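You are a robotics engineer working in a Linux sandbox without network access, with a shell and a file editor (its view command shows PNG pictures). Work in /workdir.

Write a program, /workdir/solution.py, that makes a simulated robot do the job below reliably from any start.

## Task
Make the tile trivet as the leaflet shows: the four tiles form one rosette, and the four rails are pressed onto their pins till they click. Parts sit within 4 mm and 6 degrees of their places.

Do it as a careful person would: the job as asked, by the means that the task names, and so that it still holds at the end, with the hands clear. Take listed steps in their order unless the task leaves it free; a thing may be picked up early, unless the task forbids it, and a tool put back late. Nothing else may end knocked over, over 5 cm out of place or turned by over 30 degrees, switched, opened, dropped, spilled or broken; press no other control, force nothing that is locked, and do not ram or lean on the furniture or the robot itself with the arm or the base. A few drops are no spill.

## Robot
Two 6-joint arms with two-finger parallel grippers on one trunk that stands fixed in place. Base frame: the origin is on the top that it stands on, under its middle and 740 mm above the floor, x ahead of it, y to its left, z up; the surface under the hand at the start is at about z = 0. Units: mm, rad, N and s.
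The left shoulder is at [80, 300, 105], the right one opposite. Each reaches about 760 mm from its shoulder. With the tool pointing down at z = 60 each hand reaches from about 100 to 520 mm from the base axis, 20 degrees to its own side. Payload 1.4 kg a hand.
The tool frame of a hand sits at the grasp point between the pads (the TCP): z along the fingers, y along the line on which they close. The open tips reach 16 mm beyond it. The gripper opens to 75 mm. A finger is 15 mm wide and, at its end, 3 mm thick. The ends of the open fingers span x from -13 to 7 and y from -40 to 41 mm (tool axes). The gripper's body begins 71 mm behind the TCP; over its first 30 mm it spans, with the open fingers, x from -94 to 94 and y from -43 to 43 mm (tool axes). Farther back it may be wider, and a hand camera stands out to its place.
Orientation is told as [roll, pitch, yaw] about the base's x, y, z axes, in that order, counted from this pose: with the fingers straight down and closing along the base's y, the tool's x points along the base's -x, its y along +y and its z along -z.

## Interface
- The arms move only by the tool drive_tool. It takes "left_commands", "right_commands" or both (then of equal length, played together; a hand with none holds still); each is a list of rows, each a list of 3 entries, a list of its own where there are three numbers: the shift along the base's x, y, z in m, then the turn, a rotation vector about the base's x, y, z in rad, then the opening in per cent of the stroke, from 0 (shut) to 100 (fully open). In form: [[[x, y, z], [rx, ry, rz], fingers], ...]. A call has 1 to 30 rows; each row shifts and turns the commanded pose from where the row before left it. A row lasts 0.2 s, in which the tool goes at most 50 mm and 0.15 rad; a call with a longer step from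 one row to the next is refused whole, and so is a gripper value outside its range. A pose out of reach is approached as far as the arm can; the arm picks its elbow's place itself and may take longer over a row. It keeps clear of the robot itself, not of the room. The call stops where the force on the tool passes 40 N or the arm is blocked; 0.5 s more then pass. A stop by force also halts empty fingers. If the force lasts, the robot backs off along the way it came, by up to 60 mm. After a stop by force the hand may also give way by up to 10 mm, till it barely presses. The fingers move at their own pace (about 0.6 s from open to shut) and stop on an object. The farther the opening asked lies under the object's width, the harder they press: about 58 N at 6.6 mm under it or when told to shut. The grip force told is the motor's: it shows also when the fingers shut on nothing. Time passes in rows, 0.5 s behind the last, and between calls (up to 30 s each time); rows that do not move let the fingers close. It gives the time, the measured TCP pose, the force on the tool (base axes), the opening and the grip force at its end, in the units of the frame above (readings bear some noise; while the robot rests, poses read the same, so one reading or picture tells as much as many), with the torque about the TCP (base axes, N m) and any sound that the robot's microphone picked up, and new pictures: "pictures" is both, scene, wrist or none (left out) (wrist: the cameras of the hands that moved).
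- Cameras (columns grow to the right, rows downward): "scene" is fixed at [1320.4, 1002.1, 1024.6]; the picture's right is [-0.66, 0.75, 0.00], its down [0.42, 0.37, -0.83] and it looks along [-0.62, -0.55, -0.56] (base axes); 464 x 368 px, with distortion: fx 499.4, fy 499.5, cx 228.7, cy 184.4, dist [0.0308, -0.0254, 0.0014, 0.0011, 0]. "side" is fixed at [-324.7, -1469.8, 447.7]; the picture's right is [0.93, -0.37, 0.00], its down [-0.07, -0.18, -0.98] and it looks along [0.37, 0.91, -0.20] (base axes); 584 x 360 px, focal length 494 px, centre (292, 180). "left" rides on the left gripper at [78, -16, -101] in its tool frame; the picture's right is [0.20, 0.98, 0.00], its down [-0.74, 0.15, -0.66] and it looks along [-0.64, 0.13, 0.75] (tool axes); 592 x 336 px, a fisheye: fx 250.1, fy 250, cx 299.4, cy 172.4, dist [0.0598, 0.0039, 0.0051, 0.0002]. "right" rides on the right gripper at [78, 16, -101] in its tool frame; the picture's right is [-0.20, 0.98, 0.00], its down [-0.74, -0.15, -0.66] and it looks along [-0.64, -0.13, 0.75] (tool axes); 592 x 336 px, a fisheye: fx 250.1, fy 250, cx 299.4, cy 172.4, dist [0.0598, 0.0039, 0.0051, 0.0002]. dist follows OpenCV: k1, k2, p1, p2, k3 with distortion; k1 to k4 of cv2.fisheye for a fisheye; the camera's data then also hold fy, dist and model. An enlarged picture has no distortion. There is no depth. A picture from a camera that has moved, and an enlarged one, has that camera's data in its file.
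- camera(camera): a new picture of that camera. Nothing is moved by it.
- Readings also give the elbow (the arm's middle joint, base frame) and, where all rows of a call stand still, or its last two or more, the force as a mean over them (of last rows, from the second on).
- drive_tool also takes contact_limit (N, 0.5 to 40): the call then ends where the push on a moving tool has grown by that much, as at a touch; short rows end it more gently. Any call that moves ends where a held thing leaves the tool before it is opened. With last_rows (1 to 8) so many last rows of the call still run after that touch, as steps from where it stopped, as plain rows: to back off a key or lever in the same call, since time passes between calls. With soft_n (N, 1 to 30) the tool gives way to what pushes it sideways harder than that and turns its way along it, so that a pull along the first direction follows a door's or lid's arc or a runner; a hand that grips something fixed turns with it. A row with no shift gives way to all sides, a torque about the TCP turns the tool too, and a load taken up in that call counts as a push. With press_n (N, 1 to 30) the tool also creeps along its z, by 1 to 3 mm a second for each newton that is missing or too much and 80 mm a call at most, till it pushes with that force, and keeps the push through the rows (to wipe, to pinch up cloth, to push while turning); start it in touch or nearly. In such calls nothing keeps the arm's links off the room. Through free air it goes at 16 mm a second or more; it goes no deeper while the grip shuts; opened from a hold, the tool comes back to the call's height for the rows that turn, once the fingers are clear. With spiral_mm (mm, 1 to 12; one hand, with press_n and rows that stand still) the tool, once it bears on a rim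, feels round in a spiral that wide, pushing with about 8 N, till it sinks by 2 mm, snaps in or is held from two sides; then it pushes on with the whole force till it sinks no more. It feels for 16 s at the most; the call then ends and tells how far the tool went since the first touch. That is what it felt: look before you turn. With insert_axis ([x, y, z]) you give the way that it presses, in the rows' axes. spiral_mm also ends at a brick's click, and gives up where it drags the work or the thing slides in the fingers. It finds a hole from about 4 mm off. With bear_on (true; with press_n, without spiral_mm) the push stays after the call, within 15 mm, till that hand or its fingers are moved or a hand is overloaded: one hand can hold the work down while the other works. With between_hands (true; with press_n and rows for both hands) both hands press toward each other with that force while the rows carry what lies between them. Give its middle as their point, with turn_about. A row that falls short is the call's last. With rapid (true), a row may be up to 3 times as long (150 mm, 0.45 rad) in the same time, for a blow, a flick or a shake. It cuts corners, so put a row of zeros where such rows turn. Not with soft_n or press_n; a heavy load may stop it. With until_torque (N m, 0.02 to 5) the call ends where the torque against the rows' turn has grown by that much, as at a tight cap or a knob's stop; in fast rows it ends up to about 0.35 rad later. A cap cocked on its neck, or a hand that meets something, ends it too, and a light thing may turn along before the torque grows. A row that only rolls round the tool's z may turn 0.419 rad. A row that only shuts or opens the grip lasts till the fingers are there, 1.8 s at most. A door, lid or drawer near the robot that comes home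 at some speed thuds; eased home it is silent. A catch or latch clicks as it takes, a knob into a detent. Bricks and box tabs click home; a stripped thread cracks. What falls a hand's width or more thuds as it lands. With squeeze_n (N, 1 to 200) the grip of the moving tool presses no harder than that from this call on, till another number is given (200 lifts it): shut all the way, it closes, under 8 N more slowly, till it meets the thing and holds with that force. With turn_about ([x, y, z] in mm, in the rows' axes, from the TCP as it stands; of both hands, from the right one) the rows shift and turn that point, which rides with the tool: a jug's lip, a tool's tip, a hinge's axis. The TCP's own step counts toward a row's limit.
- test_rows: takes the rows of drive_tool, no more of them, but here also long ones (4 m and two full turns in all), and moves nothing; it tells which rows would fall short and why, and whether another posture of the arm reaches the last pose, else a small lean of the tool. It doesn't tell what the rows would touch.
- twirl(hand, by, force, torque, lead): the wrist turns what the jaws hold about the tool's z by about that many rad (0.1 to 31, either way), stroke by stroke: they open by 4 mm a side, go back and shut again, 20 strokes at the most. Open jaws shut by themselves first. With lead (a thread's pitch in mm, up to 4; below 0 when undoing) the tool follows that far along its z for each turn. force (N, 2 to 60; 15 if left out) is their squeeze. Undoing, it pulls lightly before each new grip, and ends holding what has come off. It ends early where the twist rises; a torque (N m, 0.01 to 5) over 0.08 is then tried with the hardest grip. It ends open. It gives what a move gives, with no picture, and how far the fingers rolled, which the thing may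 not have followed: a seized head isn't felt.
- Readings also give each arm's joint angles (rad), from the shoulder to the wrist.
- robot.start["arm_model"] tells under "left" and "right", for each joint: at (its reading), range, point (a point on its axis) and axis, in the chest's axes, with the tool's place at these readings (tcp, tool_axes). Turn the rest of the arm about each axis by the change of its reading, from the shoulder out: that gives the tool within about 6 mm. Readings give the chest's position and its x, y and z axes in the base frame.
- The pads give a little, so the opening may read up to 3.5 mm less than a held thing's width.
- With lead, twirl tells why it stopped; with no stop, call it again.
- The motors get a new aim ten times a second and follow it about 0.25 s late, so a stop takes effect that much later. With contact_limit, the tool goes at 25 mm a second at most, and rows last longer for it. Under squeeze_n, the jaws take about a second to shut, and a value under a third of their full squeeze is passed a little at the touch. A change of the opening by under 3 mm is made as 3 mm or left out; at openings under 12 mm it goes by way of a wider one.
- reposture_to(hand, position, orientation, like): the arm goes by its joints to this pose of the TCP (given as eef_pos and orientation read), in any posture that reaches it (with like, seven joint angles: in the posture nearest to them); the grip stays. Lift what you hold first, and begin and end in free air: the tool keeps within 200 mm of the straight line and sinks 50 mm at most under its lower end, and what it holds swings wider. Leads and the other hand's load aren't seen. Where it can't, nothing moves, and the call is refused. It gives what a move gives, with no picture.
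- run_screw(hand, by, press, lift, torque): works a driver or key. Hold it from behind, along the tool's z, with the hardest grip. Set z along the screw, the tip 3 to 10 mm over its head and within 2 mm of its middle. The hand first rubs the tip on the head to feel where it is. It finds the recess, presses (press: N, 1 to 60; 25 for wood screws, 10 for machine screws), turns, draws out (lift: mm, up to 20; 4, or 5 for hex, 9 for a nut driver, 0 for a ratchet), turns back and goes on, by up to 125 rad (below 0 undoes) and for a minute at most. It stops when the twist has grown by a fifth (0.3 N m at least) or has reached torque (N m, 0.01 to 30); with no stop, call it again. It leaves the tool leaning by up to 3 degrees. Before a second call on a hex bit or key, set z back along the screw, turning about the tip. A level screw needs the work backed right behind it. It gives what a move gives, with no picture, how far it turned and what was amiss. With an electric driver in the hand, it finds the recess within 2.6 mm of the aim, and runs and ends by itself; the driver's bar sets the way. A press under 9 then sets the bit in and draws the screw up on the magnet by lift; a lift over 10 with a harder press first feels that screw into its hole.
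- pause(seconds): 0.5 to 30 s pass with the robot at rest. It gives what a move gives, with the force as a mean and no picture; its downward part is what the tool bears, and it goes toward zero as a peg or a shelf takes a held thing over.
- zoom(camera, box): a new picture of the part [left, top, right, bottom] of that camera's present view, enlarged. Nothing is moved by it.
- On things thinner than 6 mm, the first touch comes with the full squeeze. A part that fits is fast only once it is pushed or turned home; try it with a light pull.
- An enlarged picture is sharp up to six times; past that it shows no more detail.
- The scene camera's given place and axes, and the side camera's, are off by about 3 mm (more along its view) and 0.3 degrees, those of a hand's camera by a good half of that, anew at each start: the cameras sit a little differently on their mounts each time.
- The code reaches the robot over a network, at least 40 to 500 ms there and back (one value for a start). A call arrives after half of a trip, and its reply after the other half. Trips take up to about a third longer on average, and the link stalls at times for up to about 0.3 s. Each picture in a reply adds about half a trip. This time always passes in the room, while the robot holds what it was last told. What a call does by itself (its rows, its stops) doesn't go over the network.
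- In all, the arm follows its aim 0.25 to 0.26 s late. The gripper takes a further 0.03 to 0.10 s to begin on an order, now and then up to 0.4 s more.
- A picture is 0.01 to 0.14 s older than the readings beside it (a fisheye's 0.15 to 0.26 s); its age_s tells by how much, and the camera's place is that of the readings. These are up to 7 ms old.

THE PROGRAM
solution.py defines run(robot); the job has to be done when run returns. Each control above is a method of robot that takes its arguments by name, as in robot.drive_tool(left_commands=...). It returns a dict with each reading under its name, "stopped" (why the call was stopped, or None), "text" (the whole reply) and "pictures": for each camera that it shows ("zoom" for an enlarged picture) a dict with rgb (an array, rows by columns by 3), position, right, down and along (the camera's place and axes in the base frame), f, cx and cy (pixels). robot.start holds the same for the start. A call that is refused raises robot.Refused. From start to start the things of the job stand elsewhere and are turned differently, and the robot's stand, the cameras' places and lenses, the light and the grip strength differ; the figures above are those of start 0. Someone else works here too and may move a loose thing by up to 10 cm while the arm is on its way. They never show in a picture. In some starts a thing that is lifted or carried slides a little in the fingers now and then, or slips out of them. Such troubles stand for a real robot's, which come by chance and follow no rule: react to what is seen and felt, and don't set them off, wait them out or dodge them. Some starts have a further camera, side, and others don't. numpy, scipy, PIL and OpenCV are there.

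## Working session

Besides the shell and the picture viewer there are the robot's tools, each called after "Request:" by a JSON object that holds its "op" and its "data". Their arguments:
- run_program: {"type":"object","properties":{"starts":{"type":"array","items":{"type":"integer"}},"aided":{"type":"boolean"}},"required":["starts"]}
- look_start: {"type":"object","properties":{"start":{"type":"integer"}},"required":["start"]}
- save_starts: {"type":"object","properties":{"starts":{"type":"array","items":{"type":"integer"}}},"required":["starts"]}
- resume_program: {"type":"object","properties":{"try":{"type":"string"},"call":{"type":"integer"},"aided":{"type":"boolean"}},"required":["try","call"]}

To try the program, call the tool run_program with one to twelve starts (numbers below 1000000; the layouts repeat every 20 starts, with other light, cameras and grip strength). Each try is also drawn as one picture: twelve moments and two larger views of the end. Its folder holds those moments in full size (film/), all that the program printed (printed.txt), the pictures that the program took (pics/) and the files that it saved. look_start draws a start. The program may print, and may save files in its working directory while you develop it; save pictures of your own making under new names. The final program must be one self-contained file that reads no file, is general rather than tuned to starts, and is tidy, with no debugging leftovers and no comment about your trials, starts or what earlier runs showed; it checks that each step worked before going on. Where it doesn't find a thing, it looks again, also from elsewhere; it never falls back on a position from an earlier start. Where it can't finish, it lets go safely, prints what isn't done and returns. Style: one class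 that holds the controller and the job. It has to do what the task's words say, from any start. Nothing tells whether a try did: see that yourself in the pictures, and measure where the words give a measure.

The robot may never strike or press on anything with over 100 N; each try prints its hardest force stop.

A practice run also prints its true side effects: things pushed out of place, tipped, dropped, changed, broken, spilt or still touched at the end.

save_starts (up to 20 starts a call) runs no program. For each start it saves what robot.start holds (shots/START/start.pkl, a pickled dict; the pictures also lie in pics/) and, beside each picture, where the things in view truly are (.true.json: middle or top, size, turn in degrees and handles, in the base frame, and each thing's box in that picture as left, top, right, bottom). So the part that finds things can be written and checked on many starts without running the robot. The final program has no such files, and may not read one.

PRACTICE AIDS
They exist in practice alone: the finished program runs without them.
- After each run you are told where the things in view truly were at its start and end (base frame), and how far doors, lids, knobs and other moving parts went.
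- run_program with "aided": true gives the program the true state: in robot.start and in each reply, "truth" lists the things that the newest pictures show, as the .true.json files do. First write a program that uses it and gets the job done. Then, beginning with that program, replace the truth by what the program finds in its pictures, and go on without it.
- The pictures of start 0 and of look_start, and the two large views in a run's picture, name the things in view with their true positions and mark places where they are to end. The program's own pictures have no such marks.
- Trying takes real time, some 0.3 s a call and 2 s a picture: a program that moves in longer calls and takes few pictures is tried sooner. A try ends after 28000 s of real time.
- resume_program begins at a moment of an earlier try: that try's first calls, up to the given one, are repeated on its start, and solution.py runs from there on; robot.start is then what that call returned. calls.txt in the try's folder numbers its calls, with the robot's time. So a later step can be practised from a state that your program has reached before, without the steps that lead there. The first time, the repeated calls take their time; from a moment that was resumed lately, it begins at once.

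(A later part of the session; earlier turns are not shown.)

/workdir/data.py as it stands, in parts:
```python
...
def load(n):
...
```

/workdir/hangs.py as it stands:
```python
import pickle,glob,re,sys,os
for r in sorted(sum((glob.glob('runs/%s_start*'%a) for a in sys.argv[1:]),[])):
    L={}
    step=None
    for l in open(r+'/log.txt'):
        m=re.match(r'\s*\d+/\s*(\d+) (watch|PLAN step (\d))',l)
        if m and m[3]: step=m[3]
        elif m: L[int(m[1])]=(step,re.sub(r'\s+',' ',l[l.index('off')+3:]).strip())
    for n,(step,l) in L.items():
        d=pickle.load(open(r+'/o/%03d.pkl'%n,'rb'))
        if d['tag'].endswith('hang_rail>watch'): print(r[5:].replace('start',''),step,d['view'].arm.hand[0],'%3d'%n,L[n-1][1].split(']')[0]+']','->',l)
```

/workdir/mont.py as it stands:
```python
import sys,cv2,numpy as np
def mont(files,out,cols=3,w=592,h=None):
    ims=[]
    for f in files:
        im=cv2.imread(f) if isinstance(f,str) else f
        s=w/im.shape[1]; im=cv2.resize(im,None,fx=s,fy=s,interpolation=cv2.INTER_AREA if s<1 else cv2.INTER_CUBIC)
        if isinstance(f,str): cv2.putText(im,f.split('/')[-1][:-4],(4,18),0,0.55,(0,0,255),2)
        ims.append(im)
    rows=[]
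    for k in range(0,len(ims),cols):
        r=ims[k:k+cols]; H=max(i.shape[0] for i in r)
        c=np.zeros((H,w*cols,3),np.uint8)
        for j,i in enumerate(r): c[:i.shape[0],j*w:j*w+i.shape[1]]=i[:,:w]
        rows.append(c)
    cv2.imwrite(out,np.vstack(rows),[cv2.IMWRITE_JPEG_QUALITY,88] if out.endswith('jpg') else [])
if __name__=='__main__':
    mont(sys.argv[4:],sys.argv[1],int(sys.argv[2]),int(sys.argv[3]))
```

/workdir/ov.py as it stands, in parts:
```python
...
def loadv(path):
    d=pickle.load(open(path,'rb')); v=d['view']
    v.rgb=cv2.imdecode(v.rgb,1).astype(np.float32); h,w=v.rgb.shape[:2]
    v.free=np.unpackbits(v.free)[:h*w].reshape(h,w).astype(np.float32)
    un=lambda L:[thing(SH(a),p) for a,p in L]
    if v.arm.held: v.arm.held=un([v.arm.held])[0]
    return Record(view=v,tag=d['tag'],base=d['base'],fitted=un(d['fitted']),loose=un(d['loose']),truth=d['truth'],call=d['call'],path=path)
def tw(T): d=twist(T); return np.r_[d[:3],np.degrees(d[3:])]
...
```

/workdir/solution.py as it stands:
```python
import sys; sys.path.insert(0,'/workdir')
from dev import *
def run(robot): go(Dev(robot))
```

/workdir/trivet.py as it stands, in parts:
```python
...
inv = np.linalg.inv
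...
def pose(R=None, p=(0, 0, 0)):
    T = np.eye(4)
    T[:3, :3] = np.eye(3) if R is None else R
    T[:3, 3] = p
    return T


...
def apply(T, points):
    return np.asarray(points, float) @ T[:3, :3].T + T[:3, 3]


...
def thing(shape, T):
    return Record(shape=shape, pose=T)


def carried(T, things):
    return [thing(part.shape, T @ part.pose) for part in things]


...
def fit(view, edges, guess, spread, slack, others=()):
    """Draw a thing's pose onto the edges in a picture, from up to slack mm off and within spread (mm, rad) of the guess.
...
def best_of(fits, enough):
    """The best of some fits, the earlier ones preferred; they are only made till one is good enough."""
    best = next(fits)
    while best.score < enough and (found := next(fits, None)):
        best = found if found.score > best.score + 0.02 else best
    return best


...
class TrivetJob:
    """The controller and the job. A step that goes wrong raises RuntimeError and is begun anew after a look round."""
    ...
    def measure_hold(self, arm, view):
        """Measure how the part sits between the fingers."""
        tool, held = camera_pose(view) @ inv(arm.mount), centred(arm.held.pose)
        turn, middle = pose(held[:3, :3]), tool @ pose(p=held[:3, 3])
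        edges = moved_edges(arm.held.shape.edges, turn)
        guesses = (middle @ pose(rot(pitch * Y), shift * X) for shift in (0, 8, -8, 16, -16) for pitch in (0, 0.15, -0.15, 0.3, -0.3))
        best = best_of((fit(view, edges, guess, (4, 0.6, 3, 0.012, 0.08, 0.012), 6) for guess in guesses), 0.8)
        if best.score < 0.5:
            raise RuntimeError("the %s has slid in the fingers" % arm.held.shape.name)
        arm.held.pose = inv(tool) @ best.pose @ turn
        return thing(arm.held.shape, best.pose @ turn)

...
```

```bash
cd /workdir; n=$(grep -n "Setback" runs/026_start56/log.txt | head -1 | cut -d: -f1); sed -n "$((n-16)),$((n+8))p" runs/026_start56/log.txt | cut -c1-150; echo; n=$(grep -n "Setback" runs/026_start58/log.txt | head -1 | cut -d: -f1); grep -E "PLAN|measure|Setback" runs/026_start58/log.txt | cut -c1-150 | head -70
```

```text
131/ 29 picked gap 57.2 hold [ 0.39  0.    0.18 -0.   -0.17 -0.  ]
134/ 30 watch dbase [-0.3   0.48 -1.24 -0.12] dhold [ 0.09 -0.22 -0.36 -0.08 -0.06  0.38] off [  0.26 -11.32  24.71] [-0.4   0.21  0.28] 0.99/0.97 0.8
136/ 31 watch dbase [ 0.47 -0.74 -0.62 -0.03] dhold [ 0.03  0.   -0.03  0.01 -0.01 -0.  ] off [ 3.13 -9.81 19.42] [-0.09 -0.1   0.04] 0.99/0.97 0.90/0
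138/ 32 watch dbase [0.1  1.   0.54 0.02] dhold [ 0.01  0.   -0.01  0.01 -0.02 -0.  ] off [ 3.3  -9.54  2.99] [-0.14  0.03  0.02] 0.99/0.97 0.89/0.46
146/ 33 measure dbase [0.2  0.11 0.42 0.08] off [  1.19 -10.68   0.27] [ 0.05  0.21 -0.31] slack [ 1.36 10.84] 0.79/0.87 0.99/0.94
155/ 34 measure dbase [-0.26  0.11  0.12  0.02] off [ 1.51 -0.76  0.27] [-0.01  0.23 -0.88] slack [1.97 1.21] 0.77/0.87 0.99/0.91
157/ 35 measure dbase [ 0.62 -0.7   0.08 -0.04] off [ 1.49 -0.77  0.3 ] [-0.01  0.27 -0.88] slack [1.96 1.21] 0.79/0.86 0.99/0.94
166/ 36 measure dbase [ 0.02  0.31 -0.34  0.02] off [ 1.49 -0.79  0.31] [-0.01  0.24 -0.9 ] slack [1.96 1.24] 0.79/0.88 0.99/0.94
168/ 37 measure dbase [ 0.16 -0.05  0.44 -0.03] off [ 1.52 -0.77  0.25] [-0.07  0.23 -0.91] slack [2.   1.23] 0.78/0.86 0.99/0.96
176/ 38 measure dbase [0.35 1.   0.64 0.02] off [ 1.54 -0.77  0.26] [-0.02  0.21 -0.9 ] slack [2.01 1.22] 0.78/0.85 0.99/0.91
178/ 39 measure dbase [-0.08 -0.94 -0.17 -0.11] off [ 1.52 -0.77  0.28] [ 0.02  0.18 -0.9 ] slack [1.99 1.22] 0.79/0.88 0.99/0.94
185/ 40 measure dbase [-0.88  0.08 -0.66  0.15] off [ 1.57 -0.75  0.23] [ 0.02  0.15 -0.91] slack [2.04 1.2 ] 0.80/0.86 0.99/0.94
187/ 41 measure dbase [ 0.51 -0.4   0.05 -0.07] off [ 1.52 -0.76  0.25] [-0.02  0.22 -0.9 ] slack [1.99 1.21] 0.79/0.88 0.99/0.94
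195/ 42 measure dbase [-0.27  0.47 -0.17 -0.  ] off [ 1.5  -0.78  0.31] [-0.03  0.17 -0.89] slack [1.96 1.23] 0.78/0.83 0.99/0.93
197/ 43 measure dbase [ 0.22 -0.07  0.47  0.05] off [ 1.48 -0.79  0.32] [-0.04  0.25 -0.89] slack [1.95 1.24] 0.79/0.88 0.99/0.96
206/ 44 measure dbase [-0.38  0.17 -0.26  0.03] off [ 1.55 -0.77  0.25] [ 0.02  0.18 -0.91] slack [2.02 1.23] 0.79/0.88 0.99/0.94
Setback: the tile doesn't go into its place
234/ 56 survey base [318.51 -15.85] -91.2 loose t363,213,15 t364,367,15 t348,-46,16 l409,-260,16 s214,-223,17 fix 2 1
236/ 57 measure dbase [ 0.95  0.78  0.26 -0.03] off [ 1.85 -0.87  0.27] [ 0.1   0.07 -0.99] slack [2.35 1.37] 0.83/0.63 0.98/0.96
244/ 58 measure dbase [ 0.14 -0.88  0.7  -0.05] off [ 0.47 -0.82 -0.05] [ 0.2   0.2  -0.95] slack [0.96 1.32] 0.85/0.69 0.98/0.96
246/ 59 measure dbase [ 1.06  0.58  0.29 -0.13] off [ 0.38 -0.73  0.12] [ 0.06  0.16 -0.86] slack [0.83 1.17] 0.79/0.89 0.99/0.93
253/ 60 measure dbase [-0.25 -0.59 -0.34  0.01] off [ 0.34 -0.78  0.22] [ 0.04  0.19 -0.86] slack [0.78 1.21] 0.78/0.87 0.99/0.93
253/ 60 PLAN step 4 tile [363.67 366.52  15.05] left cost 0.0 lean 0 
257/ 61 inspect [-1.39  1.94  1.41 -0.16 -0.15  0.2 ] 0.99/1.00
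262/ 61 picked gap 57.2 hold [ 0.15  0.    0.72  0.   -0.02  0.  ]

 34/ 14 PLAN step 0 long rail [ 412.44 -233.81   16.91] right cost 1.1 lean 8 
 64/ 19 PLAN step 1 short rail [ 298.59 -244.97   17.98] right cost 1.4 lean 8 
 98/ 26 PLAN step 2 tile [301.06 343.17  15.63] left cost 0.2 lean 0 
122/ 32 measure dbase [0.2  0.25 1.05 0.1 ] off [  0.57 -10.09   0.49] [-0.05 -0.18 -0.13] slack [ 0.65 10.16] 0.91/0.71 0.99/0.93
129/ 33 measure dbase [-0.13 -0.56  0.45 -0.1 ] off [ 0.18 -0.41  0.39] [-0.01 -0.21 -0.33] slack [0.37 0.58] 0.86/0.67 0.99/0.90
129/ 33 PLAN step 3 tile [343.97 216.02  15.7 ] left cost 0.6 lean 8 
155/ 39 measure dbase [ 0.56 -0.82 -0.23 -0.15] off [-0.38 -9.89  0.61] [-0.15  0.05 -0.11] slack [-0.32  9.95] 0.81/0.87 0.99/0.91
162/ 40 measure dbase [-0.52 -0.64  1.26  0.  ] off [ 0.39 -1.42  0.4 ] [-0.1   0.09 -1.26] slack [1.02 2.05] 0.84/0.83 0.99/0.90
164/ 41 measure dbase [ 0.92  0.27 -0.52 -0.06] off [ 0.39 -1.44  0.48] [-0.11  0.01 -1.29] slack [1.04 2.1 ] 0.83/0.85 0.99/0.94
171/ 42 measure dbase [-1.53  0.44  0.82  0.14] off [ 0.42 -1.01  0.35] [-0.11  0.03 -1.34] slack [1.1  1.69] 0.84/0.83 0.99/0.93
173/ 43 measure dbase [ 1.12 -0.9  -1.55 -0.15] off [ 0.38 -1.02  0.45] [-0.07  0.05 -1.31] slack [1.04 1.68] 0.84/0.87 0.99/0.94
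180/ 44 measure dbase [-0.67  0.85  1.02  0.18] off [ 0.38 -0.99  0.39] [-0.11  0.   -1.29] slack [1.02 1.64] 0.83/0.84 0.99/0.94
182/ 45 measure dbase [ 1.07 -0.25 -0.57 -0.15] off [ 0.37 -1.01  0.44] [-0.07  0.06 -1.28] slack [1.02 1.66] 0.84/0.88 0.99/0.94
189/ 46 measure dbase [-1.56  0.33  0.14  0.07] off [ 0.49 -0.95  0.32] [-0.02  0.03 -1.25] slack [1.11 1.57] 0.83/0.82 0.99/0.94
191/ 47 measure dbase [ 1.53 -0.66  0.46 -0.1 ] off [ 0.42 -0.97  0.37] [-0.04  0.   -1.29] slack [1.07 1.62] 0.83/0.87 0.99/0.94
198/ 48 measure dbase [-0.6   0.19 -0.19 -0.03] off [ 0.49 -0.94  0.32] [ 0.03 -0.02 -1.27] slack [1.13 1.58] 0.84/0.82 0.99/0.93
198/ 48 PLAN step 4 tile [225.51 201.    14.46] left cost 0.0 lean 0 
219/ 53 measure dbase [ 0.3  -1.17  1.62 -0.13] off [ 1.56 -9.75  0.78] [-0.05  0.13 -0.08] slack [1.61 9.79] 0.90/0.81 0.99/0.88
225/ 54 measure dbase [-0.63 -0.12  0.45 -0.03] off [ 1.72 -1.26  0.62] [ 0.02  0.06 -0.34] slack [1.9  1.44] 0.91/0.79 0.99/0.90
227/ 55 measure dbase [ 0.86 -0.85  0.58  0.04] off [ 1.73 -1.27  0.61] [ 0.02  0.05 -0.37] slack [1.92 1.46] 0.91/0.79 0.99/0.93
235/ 56 measure dbase [-1.03  0.42 -0.29 -0.12] off [ 1.65 -0.92  0.56] [ 0.04 -0.01 -0.44] slack [1.87 1.14] 0.91/0.79 0.99/0.93
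237/ 57 measure dbase [0.9  0.14 0.55 0.28] off [ 1.62 -0.92  0.58] [ 0.04  0.04 -0.46] slack [1.85 1.16] 0.91/0.80 0.99/0.93
245/ 58 measure dbase [-0.85 -0.49 -1.07 -0.2 ] off [ 1.56 -0.71  0.59] [ 0.02 -0.03 -0.51] slack [1.82 0.96] 0.91/0.79 0.99/0.93
247/ 59 measure dbase [ 0.58  0.88 -1.92  0.08] off [ 1.94 -0.58  0.36] [ 0.01 -0.11 -0.48] slack [2.19 0.82] 0.91/0.68 0.99/1.00
255/ 60 measure dbase [-1.83  0.11  3.57  0.03] off [ 0.59 -0.76  0.36] [ 0.01 -0.14 -0.04] slack [0.62 0.78] 0.87/0.71 0.99/1.00
255/ 60 PLAN step 5 tile [444.39 224.52  13.4 ] left cost 3.1 lean 16 
277/ 65 measure dbase [-1.62 -0.49  0.88 -0.21] off [  2.08 -10.45   0.7 ] [ 0.01 -0.13 -0.29] slack [ 2.24 10.6 ] 0.90/0.68 0.99/0.88
282/ 66 measure dbase [-0.9   0.15  0.51  0.17] off [ 2.05 -1.34  0.53] [ 0.02 -0.1  -0.93] slack [2.52 1.81] 0.92/0.70 0.99/0.88
284/ 67 measure dbase [ 0.81 -0.34 -0.2  -0.14] off [ 2.01 -1.38  0.54] [ 0.05 -0.06 -0.96] slack [2.5  1.86] 0.92/0.70 0.99/0.88
292/ 68 measure dbase [-0.46 -0.68  0.68 -0.03] off [ 1.75 -0.74  0.53] [ 0.07 -0.04 -1.19] slack [2.35 1.34] 0.92/0.70 0.99/0.88
294/ 69 measure dbase [ 0.37  0.05 -0.63 -0.01] off [ 1.77 -0.7   0.47] [ 0.09 -0.03 -1.19] slack [2.37 1.31] 0.92/0.71 0.99/0.93
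302/ 70 measure dbase [-0.55  0.74  0.12  0.16] off [ 1.73 -0.74  0.58] [ 0.08 -0.04 -1.2 ] slack [2.34 1.35] 0.91/0.70 0.99/0.88
304/ 71 measure dbase [ 0.77 -0.52  0.07 -0.01] off [ 1.71 -0.76  0.53] [ 0.09  0.04 -1.22] slack [2.32 1.38] 0.91/0.71 0.99/0.88
313/ 72 measure dbase [-0.96  0.57  0.45 -0.08] off [ 1.72 -0.73  0.61] [ 0.03  0.02 -1.23] slack [2.34 1.34] 0.91/0.69 0.99/0.88
315/ 73 measure dbase [ 0.58 -0.58 -0.68 -0.06] off [ 1.72 -0.73  0.62] [-0.02 -0.03 -1.23] slack [2.34 1.35] 0.91/0.69 0.99/0.88
322/ 74 measure dbase [-0.92  0.91  0.9   0.21] off [ 1.73 -0.73  0.56] [ 0.01 -0.04 -1.24] slack [2.35 1.35] 0.92/0.69 0.99/0.88
324/ 75 measure dbase [ 1.46 -0.3   0.35 -0.18] off [ 1.72 -0.74  0.54] [ 0.03 -0.01 -1.24] slack [2.34 1.36] 0.92/0.70 0.99/0.88
332/ 76 measure dbase [-1.07 -0.21  0.85  0.04] off [ 1.67 -0.71  0.6 ] [ 0.02 -0.03 -1.21] slack [2.28 1.32] 0.91/0.70 0.99/0.88
Setback: the tile doesn't go into its place
363/ 89 measure dbase [ 0.26  0.52 -0.56 -0.15] off [ 1.65 -0.73  0.66] [-0.15 -0.01 -1.21] slack [2.26 1.35] 0.91/0.68 0.99/0.96
369/ 90 measure dbase [-0.19 -0.93  3.74  0.02] off [ 1.6  -0.57  0.48] [ 0.01 -0.   -0.93] slack [2.06 1.04] 0.92/0.70 0.99/0.88
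371/ 91 measure dbase [-1.14  1.38 -2.83  0.36] off [ 1.89 -0.73  0.66] [ 0.04 -0.01 -0.89] slack [2.34 1.18] 0.82/0.72 0.99/1.00
378/ 92 measure dbase [-0.45 -0.33  1.07 -0.16] off [ 0.08 -0.77  0.32] [ 0.03 -0.06 -0.13] slack [0.15 0.83] 0.83/0.77 0.99/1.00
380/ 93 measure dbase [ 1.66 -1.13 -0.88 -0.11] off [-42.93 -28.25  -1.18] [ -0.05  -0.02 179.9 ] slack [-42.87  28.3 ] 0.85/0.78 0.99/1.00
382/ 94 measure dbase [-1.72  2.42  0.47  0.06] off [-42.33  29.75  -1.26] [  0.     0.16 -90.76] slack [-41.95 -29.36] 0.82/0.70 0.99/0.88
382/ 94 PLAN step 6 short rail [ 171.31 -218.78   15.99] right cost 0.9 lean 0 
417/101 measure dbase [-1.16 -1.6  -0.17  0.09] off [28.78 42.2  -0.7 ] [ -0.27   0.09 -89.84] slack [ 28.88 -42.11] 0.78/0.74 0.98/0.94
419/102 measure dbase [ 0.91 -1.4   0.51 -0.04] off [-30.18  42.21  -1.22] [   0.05    0.43 -179.85] slack [-30.1  -42.11] 0.85/0.70 0.99/0.93
419/102 PLAN step 7 long rail [ 342.18 -278.44   17.07] right cost 0.0 lean 0 
```

```bash
cd /workdir && python3 hangs.py 026 2>&1 | cut -c1-200 | head -50; grep -n -E "PLAN|Setback|survey|!!" runs/026_start54/log.txt | cut -c1-170 | tail -32
```

```text
026_54 0 r  22 [-0.57 -0.06 15.92] -> [-0.13 0.44 2.78] [-0.1 0.09 -0.01] 0.87/0.68 0.82/0.37
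026_54 1 l  26 [ 0.33 -0.56 12.82] -> [-0.53 -0.52 5.33] [-0.39 0.05 0.1 ] 0.90/0.76 0.82/0.55
026_54 6 r  60 [ 0.22 -0.5 16.61] -> [0.65 2.68 4.63] [1.38 0.1 0.03] 0.64/0.77 0.85/0.61
026_54 6 r  64 [-0.37 -2.33 17.42] -> [-0.02 -1.63 12.01] [-0.22 0.1 0.02] 0.90/0.77 0.83/0.62
026_54 6 r  68 [-0.3 -0.95 17.46] -> [0.37 2.25 6.32] [ 1.11 0.1 -0.09] 0.77/0.77 0.84/0.60
026_54 6 r  72 [-0.27 -2.02 17.54] -> [-1.65 -3.16 12.07] [-0.2 0.46 0.05] 0.84/0.77 0.83/0.62
026_54 6 r  76 [ 0.2 -1.05 16.27] -> [1.05 2.28 6.29] [0.71 0.09 0.11] 0.67/0.77 0.85/0.59
026_54 6 r  79 [ 0.18 -1.46 17.17] -> [-0.37 -3.52 11.91] [-0.38 0.4 -0.09] 0.84/0.75 0.84/0.62
026_54 6 r  87 [-0.25 0.32 15.88] -> [ 0.49 1.17 13.43] [ 0.56 0.41 -0.35] 0.84/0.74 0.84/0.63
026_54 6 r  92 [ 0.24 -1.51 16.39] -> [0.75 2.98 7.11] [ 1.37 -0.25 -0.05] 0.74/0.75 0.85/0.59
026_54 6 r  98 [-0.74 -1.45 17.17] -> [-1.96 -4.93 12.04] [-0.27 0.69 -0.04] 0.84/0.75 0.84/0.62
026_54 6 r 119 [ 0.47 -0.72 15.74] -> [0.44 3.02 4.96] [ 1.01 0.12 -0.06] 0.65/0.69 0.84/0.66
026_54 6 r 121 [-0.47 -0.93 16.36] -> [-2.25 -2.19 12.7 ] [-0.92 0.72 0.02] 0.89/0.68 0.84/0.68
026_54 6 r 126 [ 0.6 -0.87 16.75] -> [-0.93 -1.84 12.45] [-0.36 0.93 -0.09] 0.83/0.68 0.84/0.67
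026_54 6 r 132 [ 0.74 0.1 16.72] -> [ 0.31 0.95 13.81] [ 0.4 0.3 -0.19] 0.77/0.68 0.84/0.68
026_54 6 r 137 [ 1.08 -0.71 17.6 ] -> [-0.77 -2.75 12.26] [-0.52 0.46 -0.06] 0.87/0.68 0.84/0.68
026_54 6 r 142 [ 0.61 0.99 16.24] -> [0.78 2.93 4.29] [0.93 0.28 0.1 ] 0.60/0.68 0.85/0.65
026_54 6 r 145 [ 0.45 -1.86 18. ] -> [ 0.54 -2.78 12.18] [-0.49 0.35 -0.32] 0.85/0.68 0.84/0.67
026_54 6 r 149 [ 0.11 0.17 16.88] -> [ 0.5 0.39 14.39] [-0.7 0.41 -0.01] 0.80/0.68 0.84/0.68
026_54 6 r 157 [-0.45 -1.87 16.16] -> [ 0.32 1.18 14.04] [-0.26 0.68 -0.25] 0.86/0.68 0.84/0.68
026_54 6 l 244 [-0.01 -0.98 13.16] -> [-0.11 -0.63 6.73] [ 0.2 0.71 -0.05] 0.93/0.75 0.86/0.65
026_54 6 l 278 [ 0.5 -0.28 15.27] -> [-1.09 0.39 10.53] [-0.12 0.34 -0.36] 0.91/0.75 0.89/0.57
026_54 6 l 282 [ 0.39 -1.83 15.81] -> [-1.22 -0.82 10.58] [0.04 0.96 0.12] 0.93/0.75 0.88/0.58
026_54 6 l 285 [ 0.7 0.14 16.41] -> [-1.24 0.29 10.57] [0.03 0.73 0.1 ] 0.88/0.75 0.88/0.57
026_54 6 l 290 [ 1.54 -1.15 15.28] -> [-1.22 0.12 10.58] [ 0.04 0.63 -0.07] 0.89/0.75 0.88/0.57
026_54 6 l 293 [ 0.13 -0.86 16.91] -> [ 0.43 -0.37 5.44] [-0.4 0.22 -0.03] 0.86/0.76 0.87/0.55
026_54 7 l 299 [ 0.06 -0.39 15.44] -> [0.86 0.03 6.15] [ 0.06 -0.14 -0.21] 0.82/0.70 0.83/0.56
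026_56 0 r  18 [ 0.08 0.22 15.22] -> [-0.03 -0.49 4.39] [-0.02 -0.69 0.04] 0.94/0.71 0.87/0.40
026_56 1 r  22 [-0.66 -0.31 16. ] -> [-0.39 -0.74 4.49] [-0.05 -0.08 -0.3 ] 0.96/0.78 0.85/0.55
026_56 6 r  82 [ 0.09 -0.77 16.58] -> [-0.41 -0.41 6.97] [0.17 0.23 0.16] 0.84/0.77 0.89/0.56
026_56 7 r  90 [-0.36 -0.66 15.6 ] -> [ 0.05 -0.32 3.74] [-0.12 -0.39 0.02] 0.89/0.69 0.92/0.56
026_58 0 r  19 [-0.33 0.23 14.97] -> [-0.15 -0.32 5.46] [ 0.28 -0.07 -0.01] 0.91/0.70 0.84/0.37
026_58 1 r  26 [ 0.55 0.06 15.85] -> [ 0.26 -0.13 5.12] [-0.06 0.23 -0.26] 0.92/0.79 0.91/0.56
026_58 6 r 100 [-0.41 -0.17 14.19] -> [0.7 0.05 5.45] [ 0.66 0.25 -0.13] 0.91/0.78 0.88/0.57
026_58 7 r 107 [-0.26 -1.34 15.13] -> [-0.35 0.43 11.77] [ 0.56 1.72 -0.4 ] 0.89/0.70 0.85/0.60
026_58 7 r 110 [ 0.56 -1.17 15.45] -> [ 0.02 -0.55 6.06] [ 0.22 -0.26 -0.15] 0.89/0.70 0.86/0.61
1: 34/ 14 survey base [378.18 118.95] 171.2 loose t202,314,8 t292,312,16 t430,298,16 t318,423,16 l296,-199,17 s203,-58,19 s202,-208,19 l426,-160,16 fix 2 1
2: 34/ 14 PLAN step 0 long rail [ 425.69 -160.23   15.73] right cost 1.9 lean 8 
12:   !! call 69 drive_tool stopped: None | sound: snap | 
14: 71/ 22 PLAN step 1 short rail [203.08 -58.15  18.6 ] left cost 0.1 lean 0 
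20:   !! call 96 drive_tool stopped: None | sound: snap | 
22: 98/ 26 PLAN step 2 tile [291.68 312.    15.85] left cost 0.1 lean 0 
30:130/ 32 PLAN step 3 tile [202.41 313.67   7.8 ] left cost 2.2 lean 8 
39:162/ 39 PLAN step 4 tile [429.72 298.48  16.24] left cost 0.0 lean 0 
47:191/ 45 PLAN step 5 tile [317.62 423.3   16.18] left cost 0.0 lean 0 
57:225/ 53 PLAN step 6 short rail [ 202.46 -208.04   18.96] right cost 2.3 lean 16 
104:Setback: the short rail doesn't go onto its pins
105:408/110 survey base [378.07 118.54] 171.0 loose l296,-199,17 s201,-208,18 fix 2 1
108:412/112 PLAN step 6 short rail [ 201.15 -208.15   18.39] right cost 3.3 lean 16 
155:Setback: the short rail doesn't go onto its pins
156:629/181 survey base [378.2  118.64] 171.0 loose l296,-199,16 s200,-208,19 fix 2 1
159:633/183 PLAN step 6 short rail [ 200.24 -207.5    18.63] left cost 4.0 lean 16 
161:Setback: the short rail isn't between the fingers as it should be
162:704/208 survey base [378.35 118.96] 170.9 loose l296,-198,16 s180,-223,13 fix 2 1
165:708/210 PLAN step 6 short rail [ 180.24 -223.21   12.81] right cost 8.7 lean 0 via [180.1   0.1   6.5]
168:   !! call 718 drive_tool stopped: stopped in row 5 (right hand): the held thing left the tool; the commanded pose is now the measured one | sound: None | 
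169:Setback: the short rail isn't between the fingers as it should be
170:776/235 survey base [378.18 118.86] 170.9 loose l296,-198,16 s222,-196,23 fix 2 1
173:780/237 PLAN step 6 short rail [ 222.01 -196.2    22.67] right cost 8.0 lean 0 via [200.1   0.1   6.5]
176:794/238 PLAN step 6 short rail [200.1   0.1   6.5] left cost 0.0 lean 0 
188:Setback: the short rail doesn't click
189:915/269 survey base [378.18 118.86] 170.9 loose l296,-198,16 s308,130,19 fix 2 1
190:915/269 PLAN step 6 short rail [308.31 129.69  19.02] left cost 19.4 lean 0 via [180.1  40.1  11. ]
193:928/270 PLAN step 6 short rail [180.1  40.1  11. ] left cost 8.1 lean 0 via [180.1   0.1   6.5]
196:942/271 PLAN step 6 short rail [180.1   0.1   6.5] left cost 0.1 lean 0 
220:   !! call 1024 drive_tool stopped: None | sound: snap | 
224:1030/295 PLAN step 7 long rail [ 296.05 -198.21   15.93] left cost 5.5 lean 24 
230:   !! call 1055 drive_tool stopped: None | sound: snap | 
```

```bash
cd /workdir && sed -n 57,80p runs/026_start54/log.txt | cut -c1-190; python3 mont.py v/a.png 4 400 runs/026_start54/o/{055,059,060,064,068,072,076,079}.jpg
```

```text
225/ 53 PLAN step 6 short rail [ 202.46 -208.04   18.96] right cost 2.3 lean 16 
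229/ 54 inspect [ 0.55 -1.23  1.47  0.   -0.77 -0.13] 0.83/1.00
233/ 54 picked gap 20.7 hold [ 0.23  0.    0.32  0.    0.17 -0.  ]
235/ 55 watch dbase [ 3.64 -0.75 -2.75  0.  ] dhold [-0.42  0.35 -0.3  -0.08 -0.07 -0.16] off [-1.68  2.7  28.08] [ 0.02  0.47 -0.32] 0.88/0.77 0.83/0.71
238/ 56 watch dbase [-0.2  -0.33  1.57 -0.01] dhold [-1.56  0.32  1.24 -0.01  0.74 -0.16] off [ 0.67  1.72 13.49] [ 1.16 -0.01 -0.34] 0.88/0.77 0.84/0.63
241/ 57 watch dbase [-0.76 -0.06  0.58  0.03] dhold [ 1.78 -0.37 -1.38 -0.02 -0.88  0.27] off [ 1.19  0.18 10.36] [-0.03 -0.12  0.34] 0.83/0.77 0.84/0.62
244/ 58 watch dbase [-0.36  1.7  -0.58 -0.07] dhold [-0.17  0.01  0.11  0.03  0.08 -0.06] off [ 0.24 -3.82 19.13] [-0.93 -0.02  0.05] 0.85/0.77 0.83/0.64
247/ 59 watch dbase [-0.37 -1.01 -0.26 -0.02] dhold [-0.04  0.04  0.03 -0.01  0.02 -0.02] off [ 0.22 -0.5  16.61] [-0.03  0.03  0.03] 0.89/0.77 0.84/0.65
251/ 60 watch dbase [-0.18 -0.05  0.03 -0.09] dhold [-1.88 -0.04  1.72 -0.18  0.86 -0.  ] off [0.65 2.68 4.63] [1.38 0.1  0.03] 0.64/0.77 0.85/0.61
253/ 61 watch dbase [ 0.03 -0.3   0.52 -0.02] dhold [-0.2   0.46 -0.    0.16  0.15 -0.2 ] off [ 0.51  1.82 14.07] [ 1.24 -0.01 -0.15] 0.85/0.77 0.84/0.63
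256/ 62 watch dbase [ 0.08  0.32 -0.22  0.02] dhold [ 2.05 -0.4  -1.59 -0.01 -0.91  0.18] off [-0.9  -3.16 12.7 ] [-0.71  0.29  0.04] 0.89/0.77 0.83/0.62
259/ 63 watch dbase [-0.73  0.42  0.34 -0.04] dhold [ 0.05 -0.06 -0.07  0.03 -0.02 -0.  ] off [-0.37 -2.33 17.42] [-0.1  -0.19  0.06] 0.85/0.77 0.83/0.64
263/ 64 watch dbase [ 0.35 -0.19 -1.08  0.07] dhold [ 0.17 -0.02 -0.15 -0.03  0.55 -0.04] off [-0.02 -1.63 12.01] [-0.22  0.1   0.02] 0.90/0.77 0.83/0.62
267/ 65 watch dbase [ 0.03 -0.21  1.04 -0.06] dhold [-0.17  0.01  0.15  0.05  0.13 -0.04] off [-0.36 -1.21 18.89] [ 0.39 -0.19 -0.01] 0.88/0.77 0.84/0.65
270/ 66 watch dbase [ 0.31 -0.18  0.21  0.03] dhold [-0.02 -0.02  0.03 -0.04  0.01 -0.05] off [-1.06 -2.68 21.18] [-0.53  0.21 -0.08] 0.88/0.77 0.83/0.66
273/ 67 watch dbase [-0.07  0.3  -0.51 -0.03] dhold [-0.01  0.04 -0.    0.01 -0.01  0.06] off [-0.3  -0.95 17.46] [-0.09  0.07 -0.02] 0.87/0.77 0.84/0.66
277/ 68 watch dbase [ 0.06 -0.47  0.11  0.12] dhold [-1.49  0.03  1.35 -0.11  0.71 -0.05] off [0.37 2.25 6.32] [ 1.11  0.1  -0.09] 0.77/0.77 0.84/0.60
280/ 69 watch dbase [-0.24  1.61 -0.62 -0.1 ] dhold [-0.21  0.33  0.02  0.07  0.06 -0.1 ] off [ 0.46  1.97 14.05] [ 0.94 -0.   -0.18] 0.90/0.77 0.84/0.63
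283/ 70 watch dbase [-0.03 -1.38  0.74 -0.05] dhold [ 1.64 -0.34 -1.28  0.02 -0.72  0.15] off [ 0.14 -2.6  14.46] [-0.59 -0.06  0.12] 0.89/0.77 0.84/0.62
286/ 71 watch dbase [-0.55 -0.51  0.98  0.04] dhold [ 0.05 -0.   -0.03  0.01 -0.04  0.01] off [-0.27 -2.02 17.54] [-0.44 -0.08  0.11] 0.88/0.77 0.83/0.64
290/ 72 watch dbase [ 0.59  0.62 -1.86 -0.02] dhold [ 0.12 -0.06 -0.11 -0.03  0.59  0.03] off [-1.65 -3.16 12.07] [-0.2   0.46  0.05] 0.84/0.77 0.83/0.62
294/ 73 watch dbase [-0.3   0.14  1.3  -0.05] dhold [-0.14  0.04  0.13  0.02  0.05 -0.05] off [-2.13 -1.36 18.25] [ 0.5   0.41 -0.14] 0.88/0.77 0.83/0.66
297/ 74 watch dbase [ 0.79 -0.63 -0.43  0.14] dhold [-0.07  0.04  0.05  0.    0.02  0.03] off [-0.39  0.27 14.54] [ 0.19  0.21 -0.04] 0.89/0.77 0.84/0.65
300/ 75 watch dbase [ 0.19  0.16 -0.15 -0.01] dhold [ 0.05 -0.04 -0.03 -0.   -0.01  0.04] off [ 0.2  -1.05 16.27] [-0.17 -0.    0.07] 0.85/0.77 0.83/0.64
```

View /workdir/v/a.png

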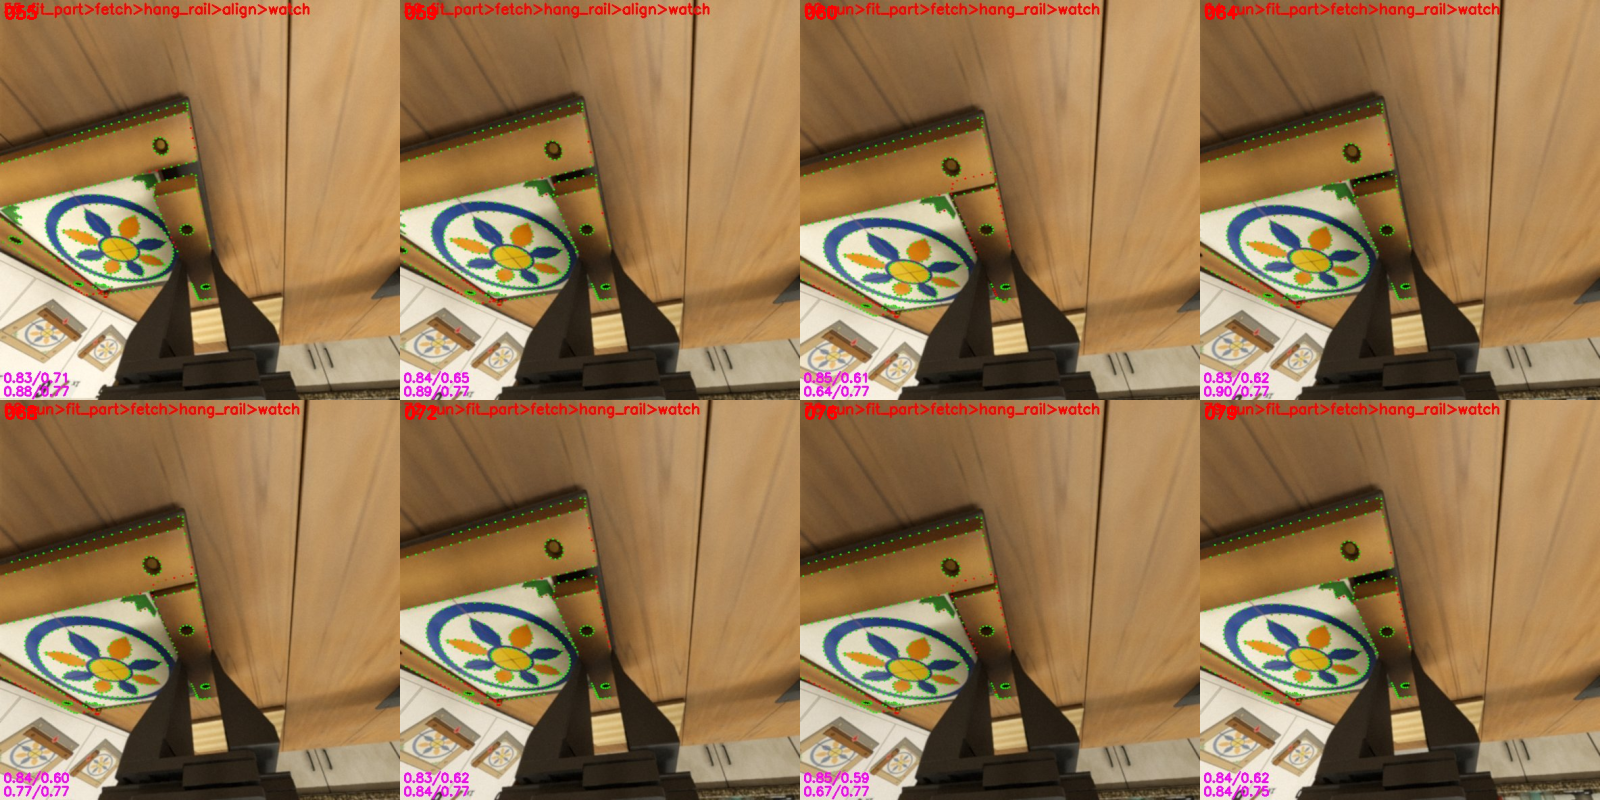

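```bash
cd /workdir; sed -n 159,187p runs/026_start54/log.txt | cut -c1-170; awk '$1>=633 && $1<=645' runs/026_start54/readings.txt | cut -c1-160; cat ov.py; cat t29.py
```

```text
633/183 PLAN step 6 short rail [ 200.24 -207.5    18.63] left cost 4.0 lean 16 
636/184 inspect [ 2.93 -0.62  1.36  0.   -0.99 -0.33] 0.87/1.00
Setback: the short rail isn't between the fingers as it should be
704/208 survey base [378.35 118.96] 170.9 loose l296,-198,16 s180,-223,13 fix 2 1
706/209 measure dbase [-0.79  1.08  1.62 -0.08] off [-42.68 -27.12  -0.47] [ -0.3    0.27 179.93] slack [-42.63  27.16] 0.90/0.70 0.99/1.00
708/210 measure dbase [ 0.12  0.33 -0.11 -0.02] off [-42.93  30.69  -0.4 ] [  0.25  -0.56 -89.91] slack [-42.84 -30.62] 0.94/0.72 0.99/1.00
708/210 PLAN step 6 short rail [ 180.24 -223.21   12.81] right cost 8.7 lean 0 via [180.1   0.1   6.5]
712/211 inspect [ 2.27  8.41 -1.62 -0.03  0.95 -0.36] 0.79/1.00
717/211 picked gap 12.2 hold [-0.08  1.34  0.   -0.   -0.   -0.05]
   !! call 718 drive_tool stopped: stopped in row 5 (right hand): the held thing left the tool; the commanded pose is now the measured one | sound: None | 
Setback: the short rail isn't between the fingers as it should be
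776/235 survey base [378.18 118.86] 170.9 loose l296,-198,16 s222,-196,23 fix 2 1
778/236 measure dbase [-1.09  0.79  1.3  -0.09] off [-42.67 -27.08  -0.46] [ -0.28   0.2  179.94] slack [-42.62  27.12] 0.92/0.70 0.99/1.00
780/237 measure dbase [-1.77  0.33 -0.34  0.14] off [-42.93  30.68  -0.41] [  0.25  -0.54 -89.92] slack [-42.85 -30.62] 0.94/0.70 0.99/1.00
780/237 PLAN step 6 short rail [ 222.01 -196.2    22.67] right cost 8.0 lean 0 via [200.1   0.1   6.5]
784/238 inspect [ 2.06  1.78  4.06 -0.   -0.32  2.05] 0.76/0.83
789/238 picked gap 11.8 hold [ 1.14  0.42  0.   -0.    0.    0.02]
794/238 PLAN step 6 short rail [200.1   0.1   6.5] left cost 0.0 lean 0 
799/239 inspect [ 2.09 -6.09  3.32 -0.   -0.07 -0.21] 0.93/1.00
801/240 inspect [-0.08 -0.65  1.43  0.   -0.02  0.05] 0.94/1.00
809/240 picked gap 20.7 hold [ 0.15 -0.    1.68  0.    0.05  0.  ]
811/241 watch dbase [ 1.4  -1.37 -1.53  0.14] dhold [-0.41  0.15 -0.66  0.01 -0.87  0.2 ] off [-2.81 -0.82 29.85] [-0.57 -0.35  0.27] 0.96/0.75 0.88/0.68
814/242 watch dbase [-0.4   1.92  1.12 -0.2 ] dhold [ 0.02 -0.01  0.04  0.01 -0.06 -0.04] off [-0.03 -1.47 14.86] [-0.22 -0.14 -0.07] 0.92/0.75 0.88/0.64
817/243 watch dbase [ 0.37 -0.11  0.66 -0.01] dhold [-0.1  -0.03 -0.11 -0.02  0.26 -0.04] off [-0.01 -0.98 13.16] [0.15 0.04 0.01] 0.91/0.75 0.88/0.64
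821/244 watch dbase [ 0.19 -0.49 -0.21  0.11] dhold [ 0.15 -0.01  0.2  -0.09 -0.06 -0.08] off [-0.11 -0.63  6.73] [ 0.2   0.71 -0.05] 0.93/0.75 0.86/0.65
833/244 press stages 5 clicked False moved [-0.01 -0.1   0.   -0.01 -0.06 -0.06]
843/244 press stages 5 clicked False moved [ 0.51  0.13 -0.14 -0.23  0.23 -0.01]
854/244 press stages 5 clicked False moved [ 1.34  0.2  -0.25 -0.17  0.34 -0.12]
856/245 measure dbase [ 1.21 -1.67  0.57 -0.12] off [ 0.26 -0.23  4.45] [0.78 0.26 0.18] slack  0.79/0.70 0.85/0.54
634 pick>travel>drive l 30 [-124.1 -300.6   17.5]  -> [191.2, -188.2, 72.2] F [0 0 0] gap 0.0 
635 fetch>pick>set_gap l 1 [0. 0. 0.]  -> [191.1, -188.3, 72.1] F [-1  2  0] gap 35.9 
637 pick>reach>drive l 2 [ -0.9   1.6 -20.5]  -> [189.9, -185.8, 45.1] F [-2  6 -2] gap 35.9 
638 pick>reach>drive l 1 [ 0.2 -1.   4.8]  -> [190.5, -188.0, 55.9] F [-3  7 -2] gap 35.9 
639 pick>reach>drive l 4 [ -0.5   1.1 -15.9]  -> [190.0, -186.3, 35.8] F [ 1 -2  1] gap 35.9 
640 pick>reach>drive l 1 [-0.  -0.3  1.4]  -> [189.7, -186.0, 36.7] F [-4 12 -3] gap 35.9 
641 pick>reach>drive l 1 [ 0.1 -0.4  0.9]  -> [189.6, -186.2, 37.1] F [ 0  1 -1] gap 35.9 
642 fetch>pick>set_gap l 1 [0. 0. 0.]  -> [190.6, -186.5, 37.7] F [  4 -13   1] gap 20.7 
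643 fetch>pick>drive l 2 [-0.3 -0.4 19.2]  -> [190.1, -188.2, 59.9] F [-3 13 -4] gap 14.4 
644 run>let_go>set_gap l 1 [0. 0. 0.]  -> [189.7, -188.6, 59.8] F [ 0 -1  1] gap 21.8 
645 let_go>park>travel>drive l 30 [183.5 591.7  84.4]  -> [374.7, 404.8, 143.8] F [-2 -1 -2] gap 21.8 
"""load o/*.pkl views"""
import pickle,glob,sys
import numpy as np, cv2
import trivet
from trivet import *
np.set_printoptions(precision=2,suppress=True,linewidth=190)
def SH(n): return {'base':trivet.BASE,'tile':trivet.TILE,'long rail':trivet.LONG,'short rail':trivet.SHORT}[n]
def loadv(path):
    d=pickle.load(open(path,'rb')); v=d['view']
    v.rgb=cv2.imdecode(v.rgb,1).astype(np.float32); h,w=v.rgb.shape[:2]
    v.free=np.unpackbits(v.free)[:h*w].reshape(h,w).astype(np.float32)
    un=lambda L:[thing(SH(a),p) for a,p in L]
    if v.arm.held: v.arm.held=un([v.arm.held])[0]
    return Record(view=v,tag=d['tag'],base=d['base'],fitted=un(d['fitted']),loose=un(d['loose']),truth=d['truth'],call=d['call'],path=path)
def tw(T): d=twist(T); return np.r_[d[:3],np.degrees(d[3:])]
def draw(v,fits):
    im=cv2.cvtColor(v.rgb.astype(np.uint8),cv2.COLOR_RGB2BGR)
    for f in fits:
        if not hasattr(f,'pixels') or not len(f.pixels): continue
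        for p,m in zip(f.pixels,f.met):
            cv2.circle(im,tuple(np.round(p*16).astype(int)),14,(0,int(255*m),int(255*(1-m))),-1,cv2.LINE_AA,4)
    for k,f in enumerate(fits): cv2.putText(im,'%.2f/%.2f'%(f.score,f.seen),(5,585-20*k),0,0.6,(255,0,255),2)
    return im
def crop(v,fits,box,k):
    x0,y0,x1,y1=box
    im=cv2.resize(cv2.cvtColor(v.rgb.astype(np.uint8),cv2.COLOR_RGB2BGR)[y0:y1,x0:x1],None,fx=k,fy=k,interpolation=cv2.INTER_CUBIC)
    for r in fits:
        for q,m in zip(r.pixels,r.met): cv2.circle(im,tuple(np.round((q-[x0,y0]+.5)*k-.5).astype(int)),2,(0,int(255*m),int(255*(1-m))),-1)
    return im
def holdfit(v):
    j=TrivetJob.__new__(TrivetJob); a=v.arm; old=a.held.pose; h=j.measure_hold(a,v); a.held.pose=old
    return h
from ov import *
import copy
src=open('trivet.py').read()
EP=[]
for r in sorted(glob.glob('runs/01[79]_start*')):
    eps=[]
    for p in sorted(glob.glob(r+'/o/*.pkl')):
        d=loadv(p); v=d.view
        if not v.arm.held or not d.tag.endswith('watch'):
            if not eps or eps[-1]: eps.append([])
            continue
        if v.arm.held.shape is not TILE: v.rgb=v.rgb.astype(np.uint8); v.free=v.free.astype(np.uint8); d.H=v.arm.held; eps[-1].append(d)
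    EP+=[e for e in eps if len(e)>1]
def ev(name,*subs,verbose=False):
    s=src
    for a,b in subs: assert a in s,a; s=s.replace(a,b)
    m={}; exec(s,m); m=Record(**m); tot=[]; sc=[]; notes=[]
    for ep in EP:
        j=m.TrivetJob.__new__(m.TrivetJob); H=thing(m.LONG if ep[0].H.shape is LONG else m.SHORT,ep[0].H.pose.copy()); out=[]
        for d in ep:
            v=copy.copy(d.view); v.rgb=v.rgb.astype(np.float32); v.free=v.free.astype(np.float32); a=v.arm; a.held=H
            try: j.measure_hold(a,v)
            except RuntimeError: pass
            out.append(H.pose.copy())
        holes=[(-H.shape.holes,0,0),(H.shape.holes,0,0)]
        P=np.array([apply(inv(out[0])@T,holes) for T in out]); e=np.abs(P-np.median(P,axis=0)).max(axis=1); tot+=list(e)
        if verbose: print(ep[0].path[5:].replace('start','').replace('/o/',' ')[:-4],H.shape.name[0],len(ep),'max',e.max(0),'vs grip',np.median([tw(inv(ep[0].H.pose)@T) for T in out],axis=0))
    tot=np.array(tot); print('%-8s'%name,'rms',np.sqrt((tot**2).mean(0)),'max',tot.max(0),'x>0.7:',(tot[:,0]>.7).sum(),'of',len(tot),flush=True)
OLD="    return edges[((turned[0] <= 0) & (turned[1] > 0)) | ((turned[0] > 0.14) & (edges[:, 18] == 0))]"
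def rule(x): return (OLD,"    return edges[np.where(edges[:, 18] > 0, (turned[0] <= 0) & (turned[1] > 0), %s)]"%x)
if __name__=='__main__':
    ev('A')
    ev('B',rule("turned[1] > 0.14"))
    ev('B.25',rule("turned[1] > 0.25"))
    ev('C',rule("turned[1] > 0"))
    ev('D',rule("(turned[1] > 0.25) & ((turned[0] < 0.07) | (turned[0] > 0.25))"))
```

```bash
cd /workdir && cat > t35.py <<'EOF'
from ov import *
import copy
src=open('trivet.py').read()
EP=[]
for r in sorted(glob.glob('runs/02[236]_start*')):
    eps=[]
    for p in sorted(glob.glob(r+'/o/*.pkl')):
        d=pickle.load(open(p,'rb'))
        if not d['view'].arm.held or not d['tag'].endswith('watch'):
            if not eps or eps[-1]: eps.append([])
            continue
        if d['view'].arm.held[0]!='tile': eps[-1].append((p,d['view'].arm.held))
    EP+=[e for e in eps if len(e)>1]
def ev(name,*subs,verbose=False):
    s=src
    for a,b in subs: assert a in s,a; s=s.replace(a,b)
    m={}; exec(s,m); m=Record(**m); tot=[]; notes=[]
    S={'long rail':m.LONG,'short rail':m.SHORT,'tile':m.TILE}
    for ep in EP:
        j=m.TrivetJob.__new__(m.TrivetJob); H=thing(S[ep[0][1][0]],ep[0][1][1].copy()); out=[]; H0=H.pose.copy()
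        for p,_ in ep:
            d=loadv(p); v=d.view; a=v.arm; a.held=H; j.base=d.base; j.fitted=[thing(S[x.shape.name],x.pose) for x in d.fitted]
            try: j.measure_hold(a,v)
            except RuntimeError: notes.append('lost'+p[-7:-4])
            out.append(H.pose.copy())
        holes=[(-H.shape.holes,0,0),(H.shape.holes,0,0)]
        P=np.array([apply(inv(out[0])@T,holes) for T in out]); e=np.abs(P-np.median(P,axis=0)).max(axis=1); tot+=list(e)
        if verbose and e[:,0].max()>.6: print(ep[0][0][5:].replace('start','').replace('/o/',' ')[:-4],H.shape.name[0],len(ep),'max',e.max(0),[p[-7:-4] for (p,_),x in zip(ep,e) if x[0]>.6][:12],'vs grip',np.median([tw(inv(H0)@T) for T in out],axis=0)[:3])
    tot=np.array(tot); print('%-8s'%name,'rms',np.sqrt((tot**2).mean(0)),'max',tot.max(0),'x>0.7:',(tot[:,0]>.7).sum(),'of',len(tot),notes,flush=True)
OLD="        best = best_of((fit(view, edges, guess, (4, 0.6, 3, 0.012, 0.08, 0.012), 6) for guess in guesses), 0.8)\n"
OTH="        others = carried(self.base, self.fitted)\n"
B=(OLD,OTH+OLD.replace(", 6) for",", 6, others) for"))
def C(sp,slack,enough=.8): return (OLD,OTH+"""        tries = [(middle, %s, %s)] + [(guess, (4, 0.6, 3, 0.012, 0.08, 0.012), 6) for guess in guesses]
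        best = best_of((fit(view, edges, *t, others) for t in tries), %s)
"""%(sp,slack,enough))
if __name__=='__main__':
    ev('A',verbose=True)
    ev('B',B,verbose=True)
    ev('C',C((4,.6,3,.012,.08,.012),1),verbose=True)
    ev('C2',C((.5,.3,.5,.005,.02,.005),1),verbose=True)
EOF
time python3 t35.py 2>&1 | cut -c1-220
```

```text
022_43 071 l 9 max [1.22 0.7  2.68] ['071', '072', '073'] vs grip [ 0.04  0.23 -1.27]
026_54 055 s 44 max [2.34 0.51 2.88] ['056', '060', '061', '068', '069', '076', '081', '087', '092', '094', '096'] vs grip [-0.53  0.32 -0.18]
026_54 114 s 44 max [2.9  0.55 2.75] ['116', '119', '123', '132', '134', '142', '149', '153', '154', '157'] vs grip [ 0.7   0.26 -1.27]
A        rms [0.48 0.13 0.76] max [2.9  0.7  2.88] x>0.7: 23 of 341 []
022_43 071 l 9 max [1.22 0.7  2.68] ['071', '072', '073'] vs grip [ 0.04  0.23 -1.27]
022_44 050 s 4 max [0.79 0.08 1.43] ['053'] vs grip [-0.43  0.29  0.51]
026_54 055 s 44 max [2.01 0.51 2.3 ] ['056', '057', '060', '061', '068', '069', '076', '081', '087', '092', '094', '096'] vs grip [-0.54  0.33 -0.17]
026_54 114 s 44 max [2.92 0.55 2.77] ['119', '123', '132', '134', '139', '142', '149', '153', '154', '157'] vs grip [ 0.72  0.25 -1.3 ]
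B        rms [0.48 0.13 0.75] max [2.92 0.7  2.77] x>0.7: 25 of 341 []
022_44 050 s 4 max [0.75 0.08 1.35] ['053'] vs grip [-0.43  0.28  0.51]
026_54 055 s 44 max [2.08 0.52 2.16] ['056', '057', '060', '061', '068', '069', '076', '081', '087', '092', '096'] vs grip [-0.53  0.33 -0.2 ]
026_54 114 s 44 max [3.04 0.55 2.88] ['119', '132', '134', '139', '142', '143', '149', '153', '154', '157'] vs grip [ 0.75  0.25 -1.31]
C        rms [0.45 0.11 0.73] max [3.04 0.55 2.88] x>0.7: 21 of 341 []
026_54 055 s 44 max [1.58 0.5  2.12] ['056', '057', '068', '069', '070', '076', '077', '078', '087', '096', '097', '098'] vs grip [-0.79  0.33  0.06]
026_54 114 s 44 max [2.45 0.57 2.55] ['114', '115', '116', '157'] vs grip [ 1.08  0.15 -1.6 ]
C2       rms [0.3  0.1  0.67] max [2.45 0.57 2.55] x>0.7: 15 of 341 []
real	0m22.542s
user	0m21.192s
sys	0m0.607s
```

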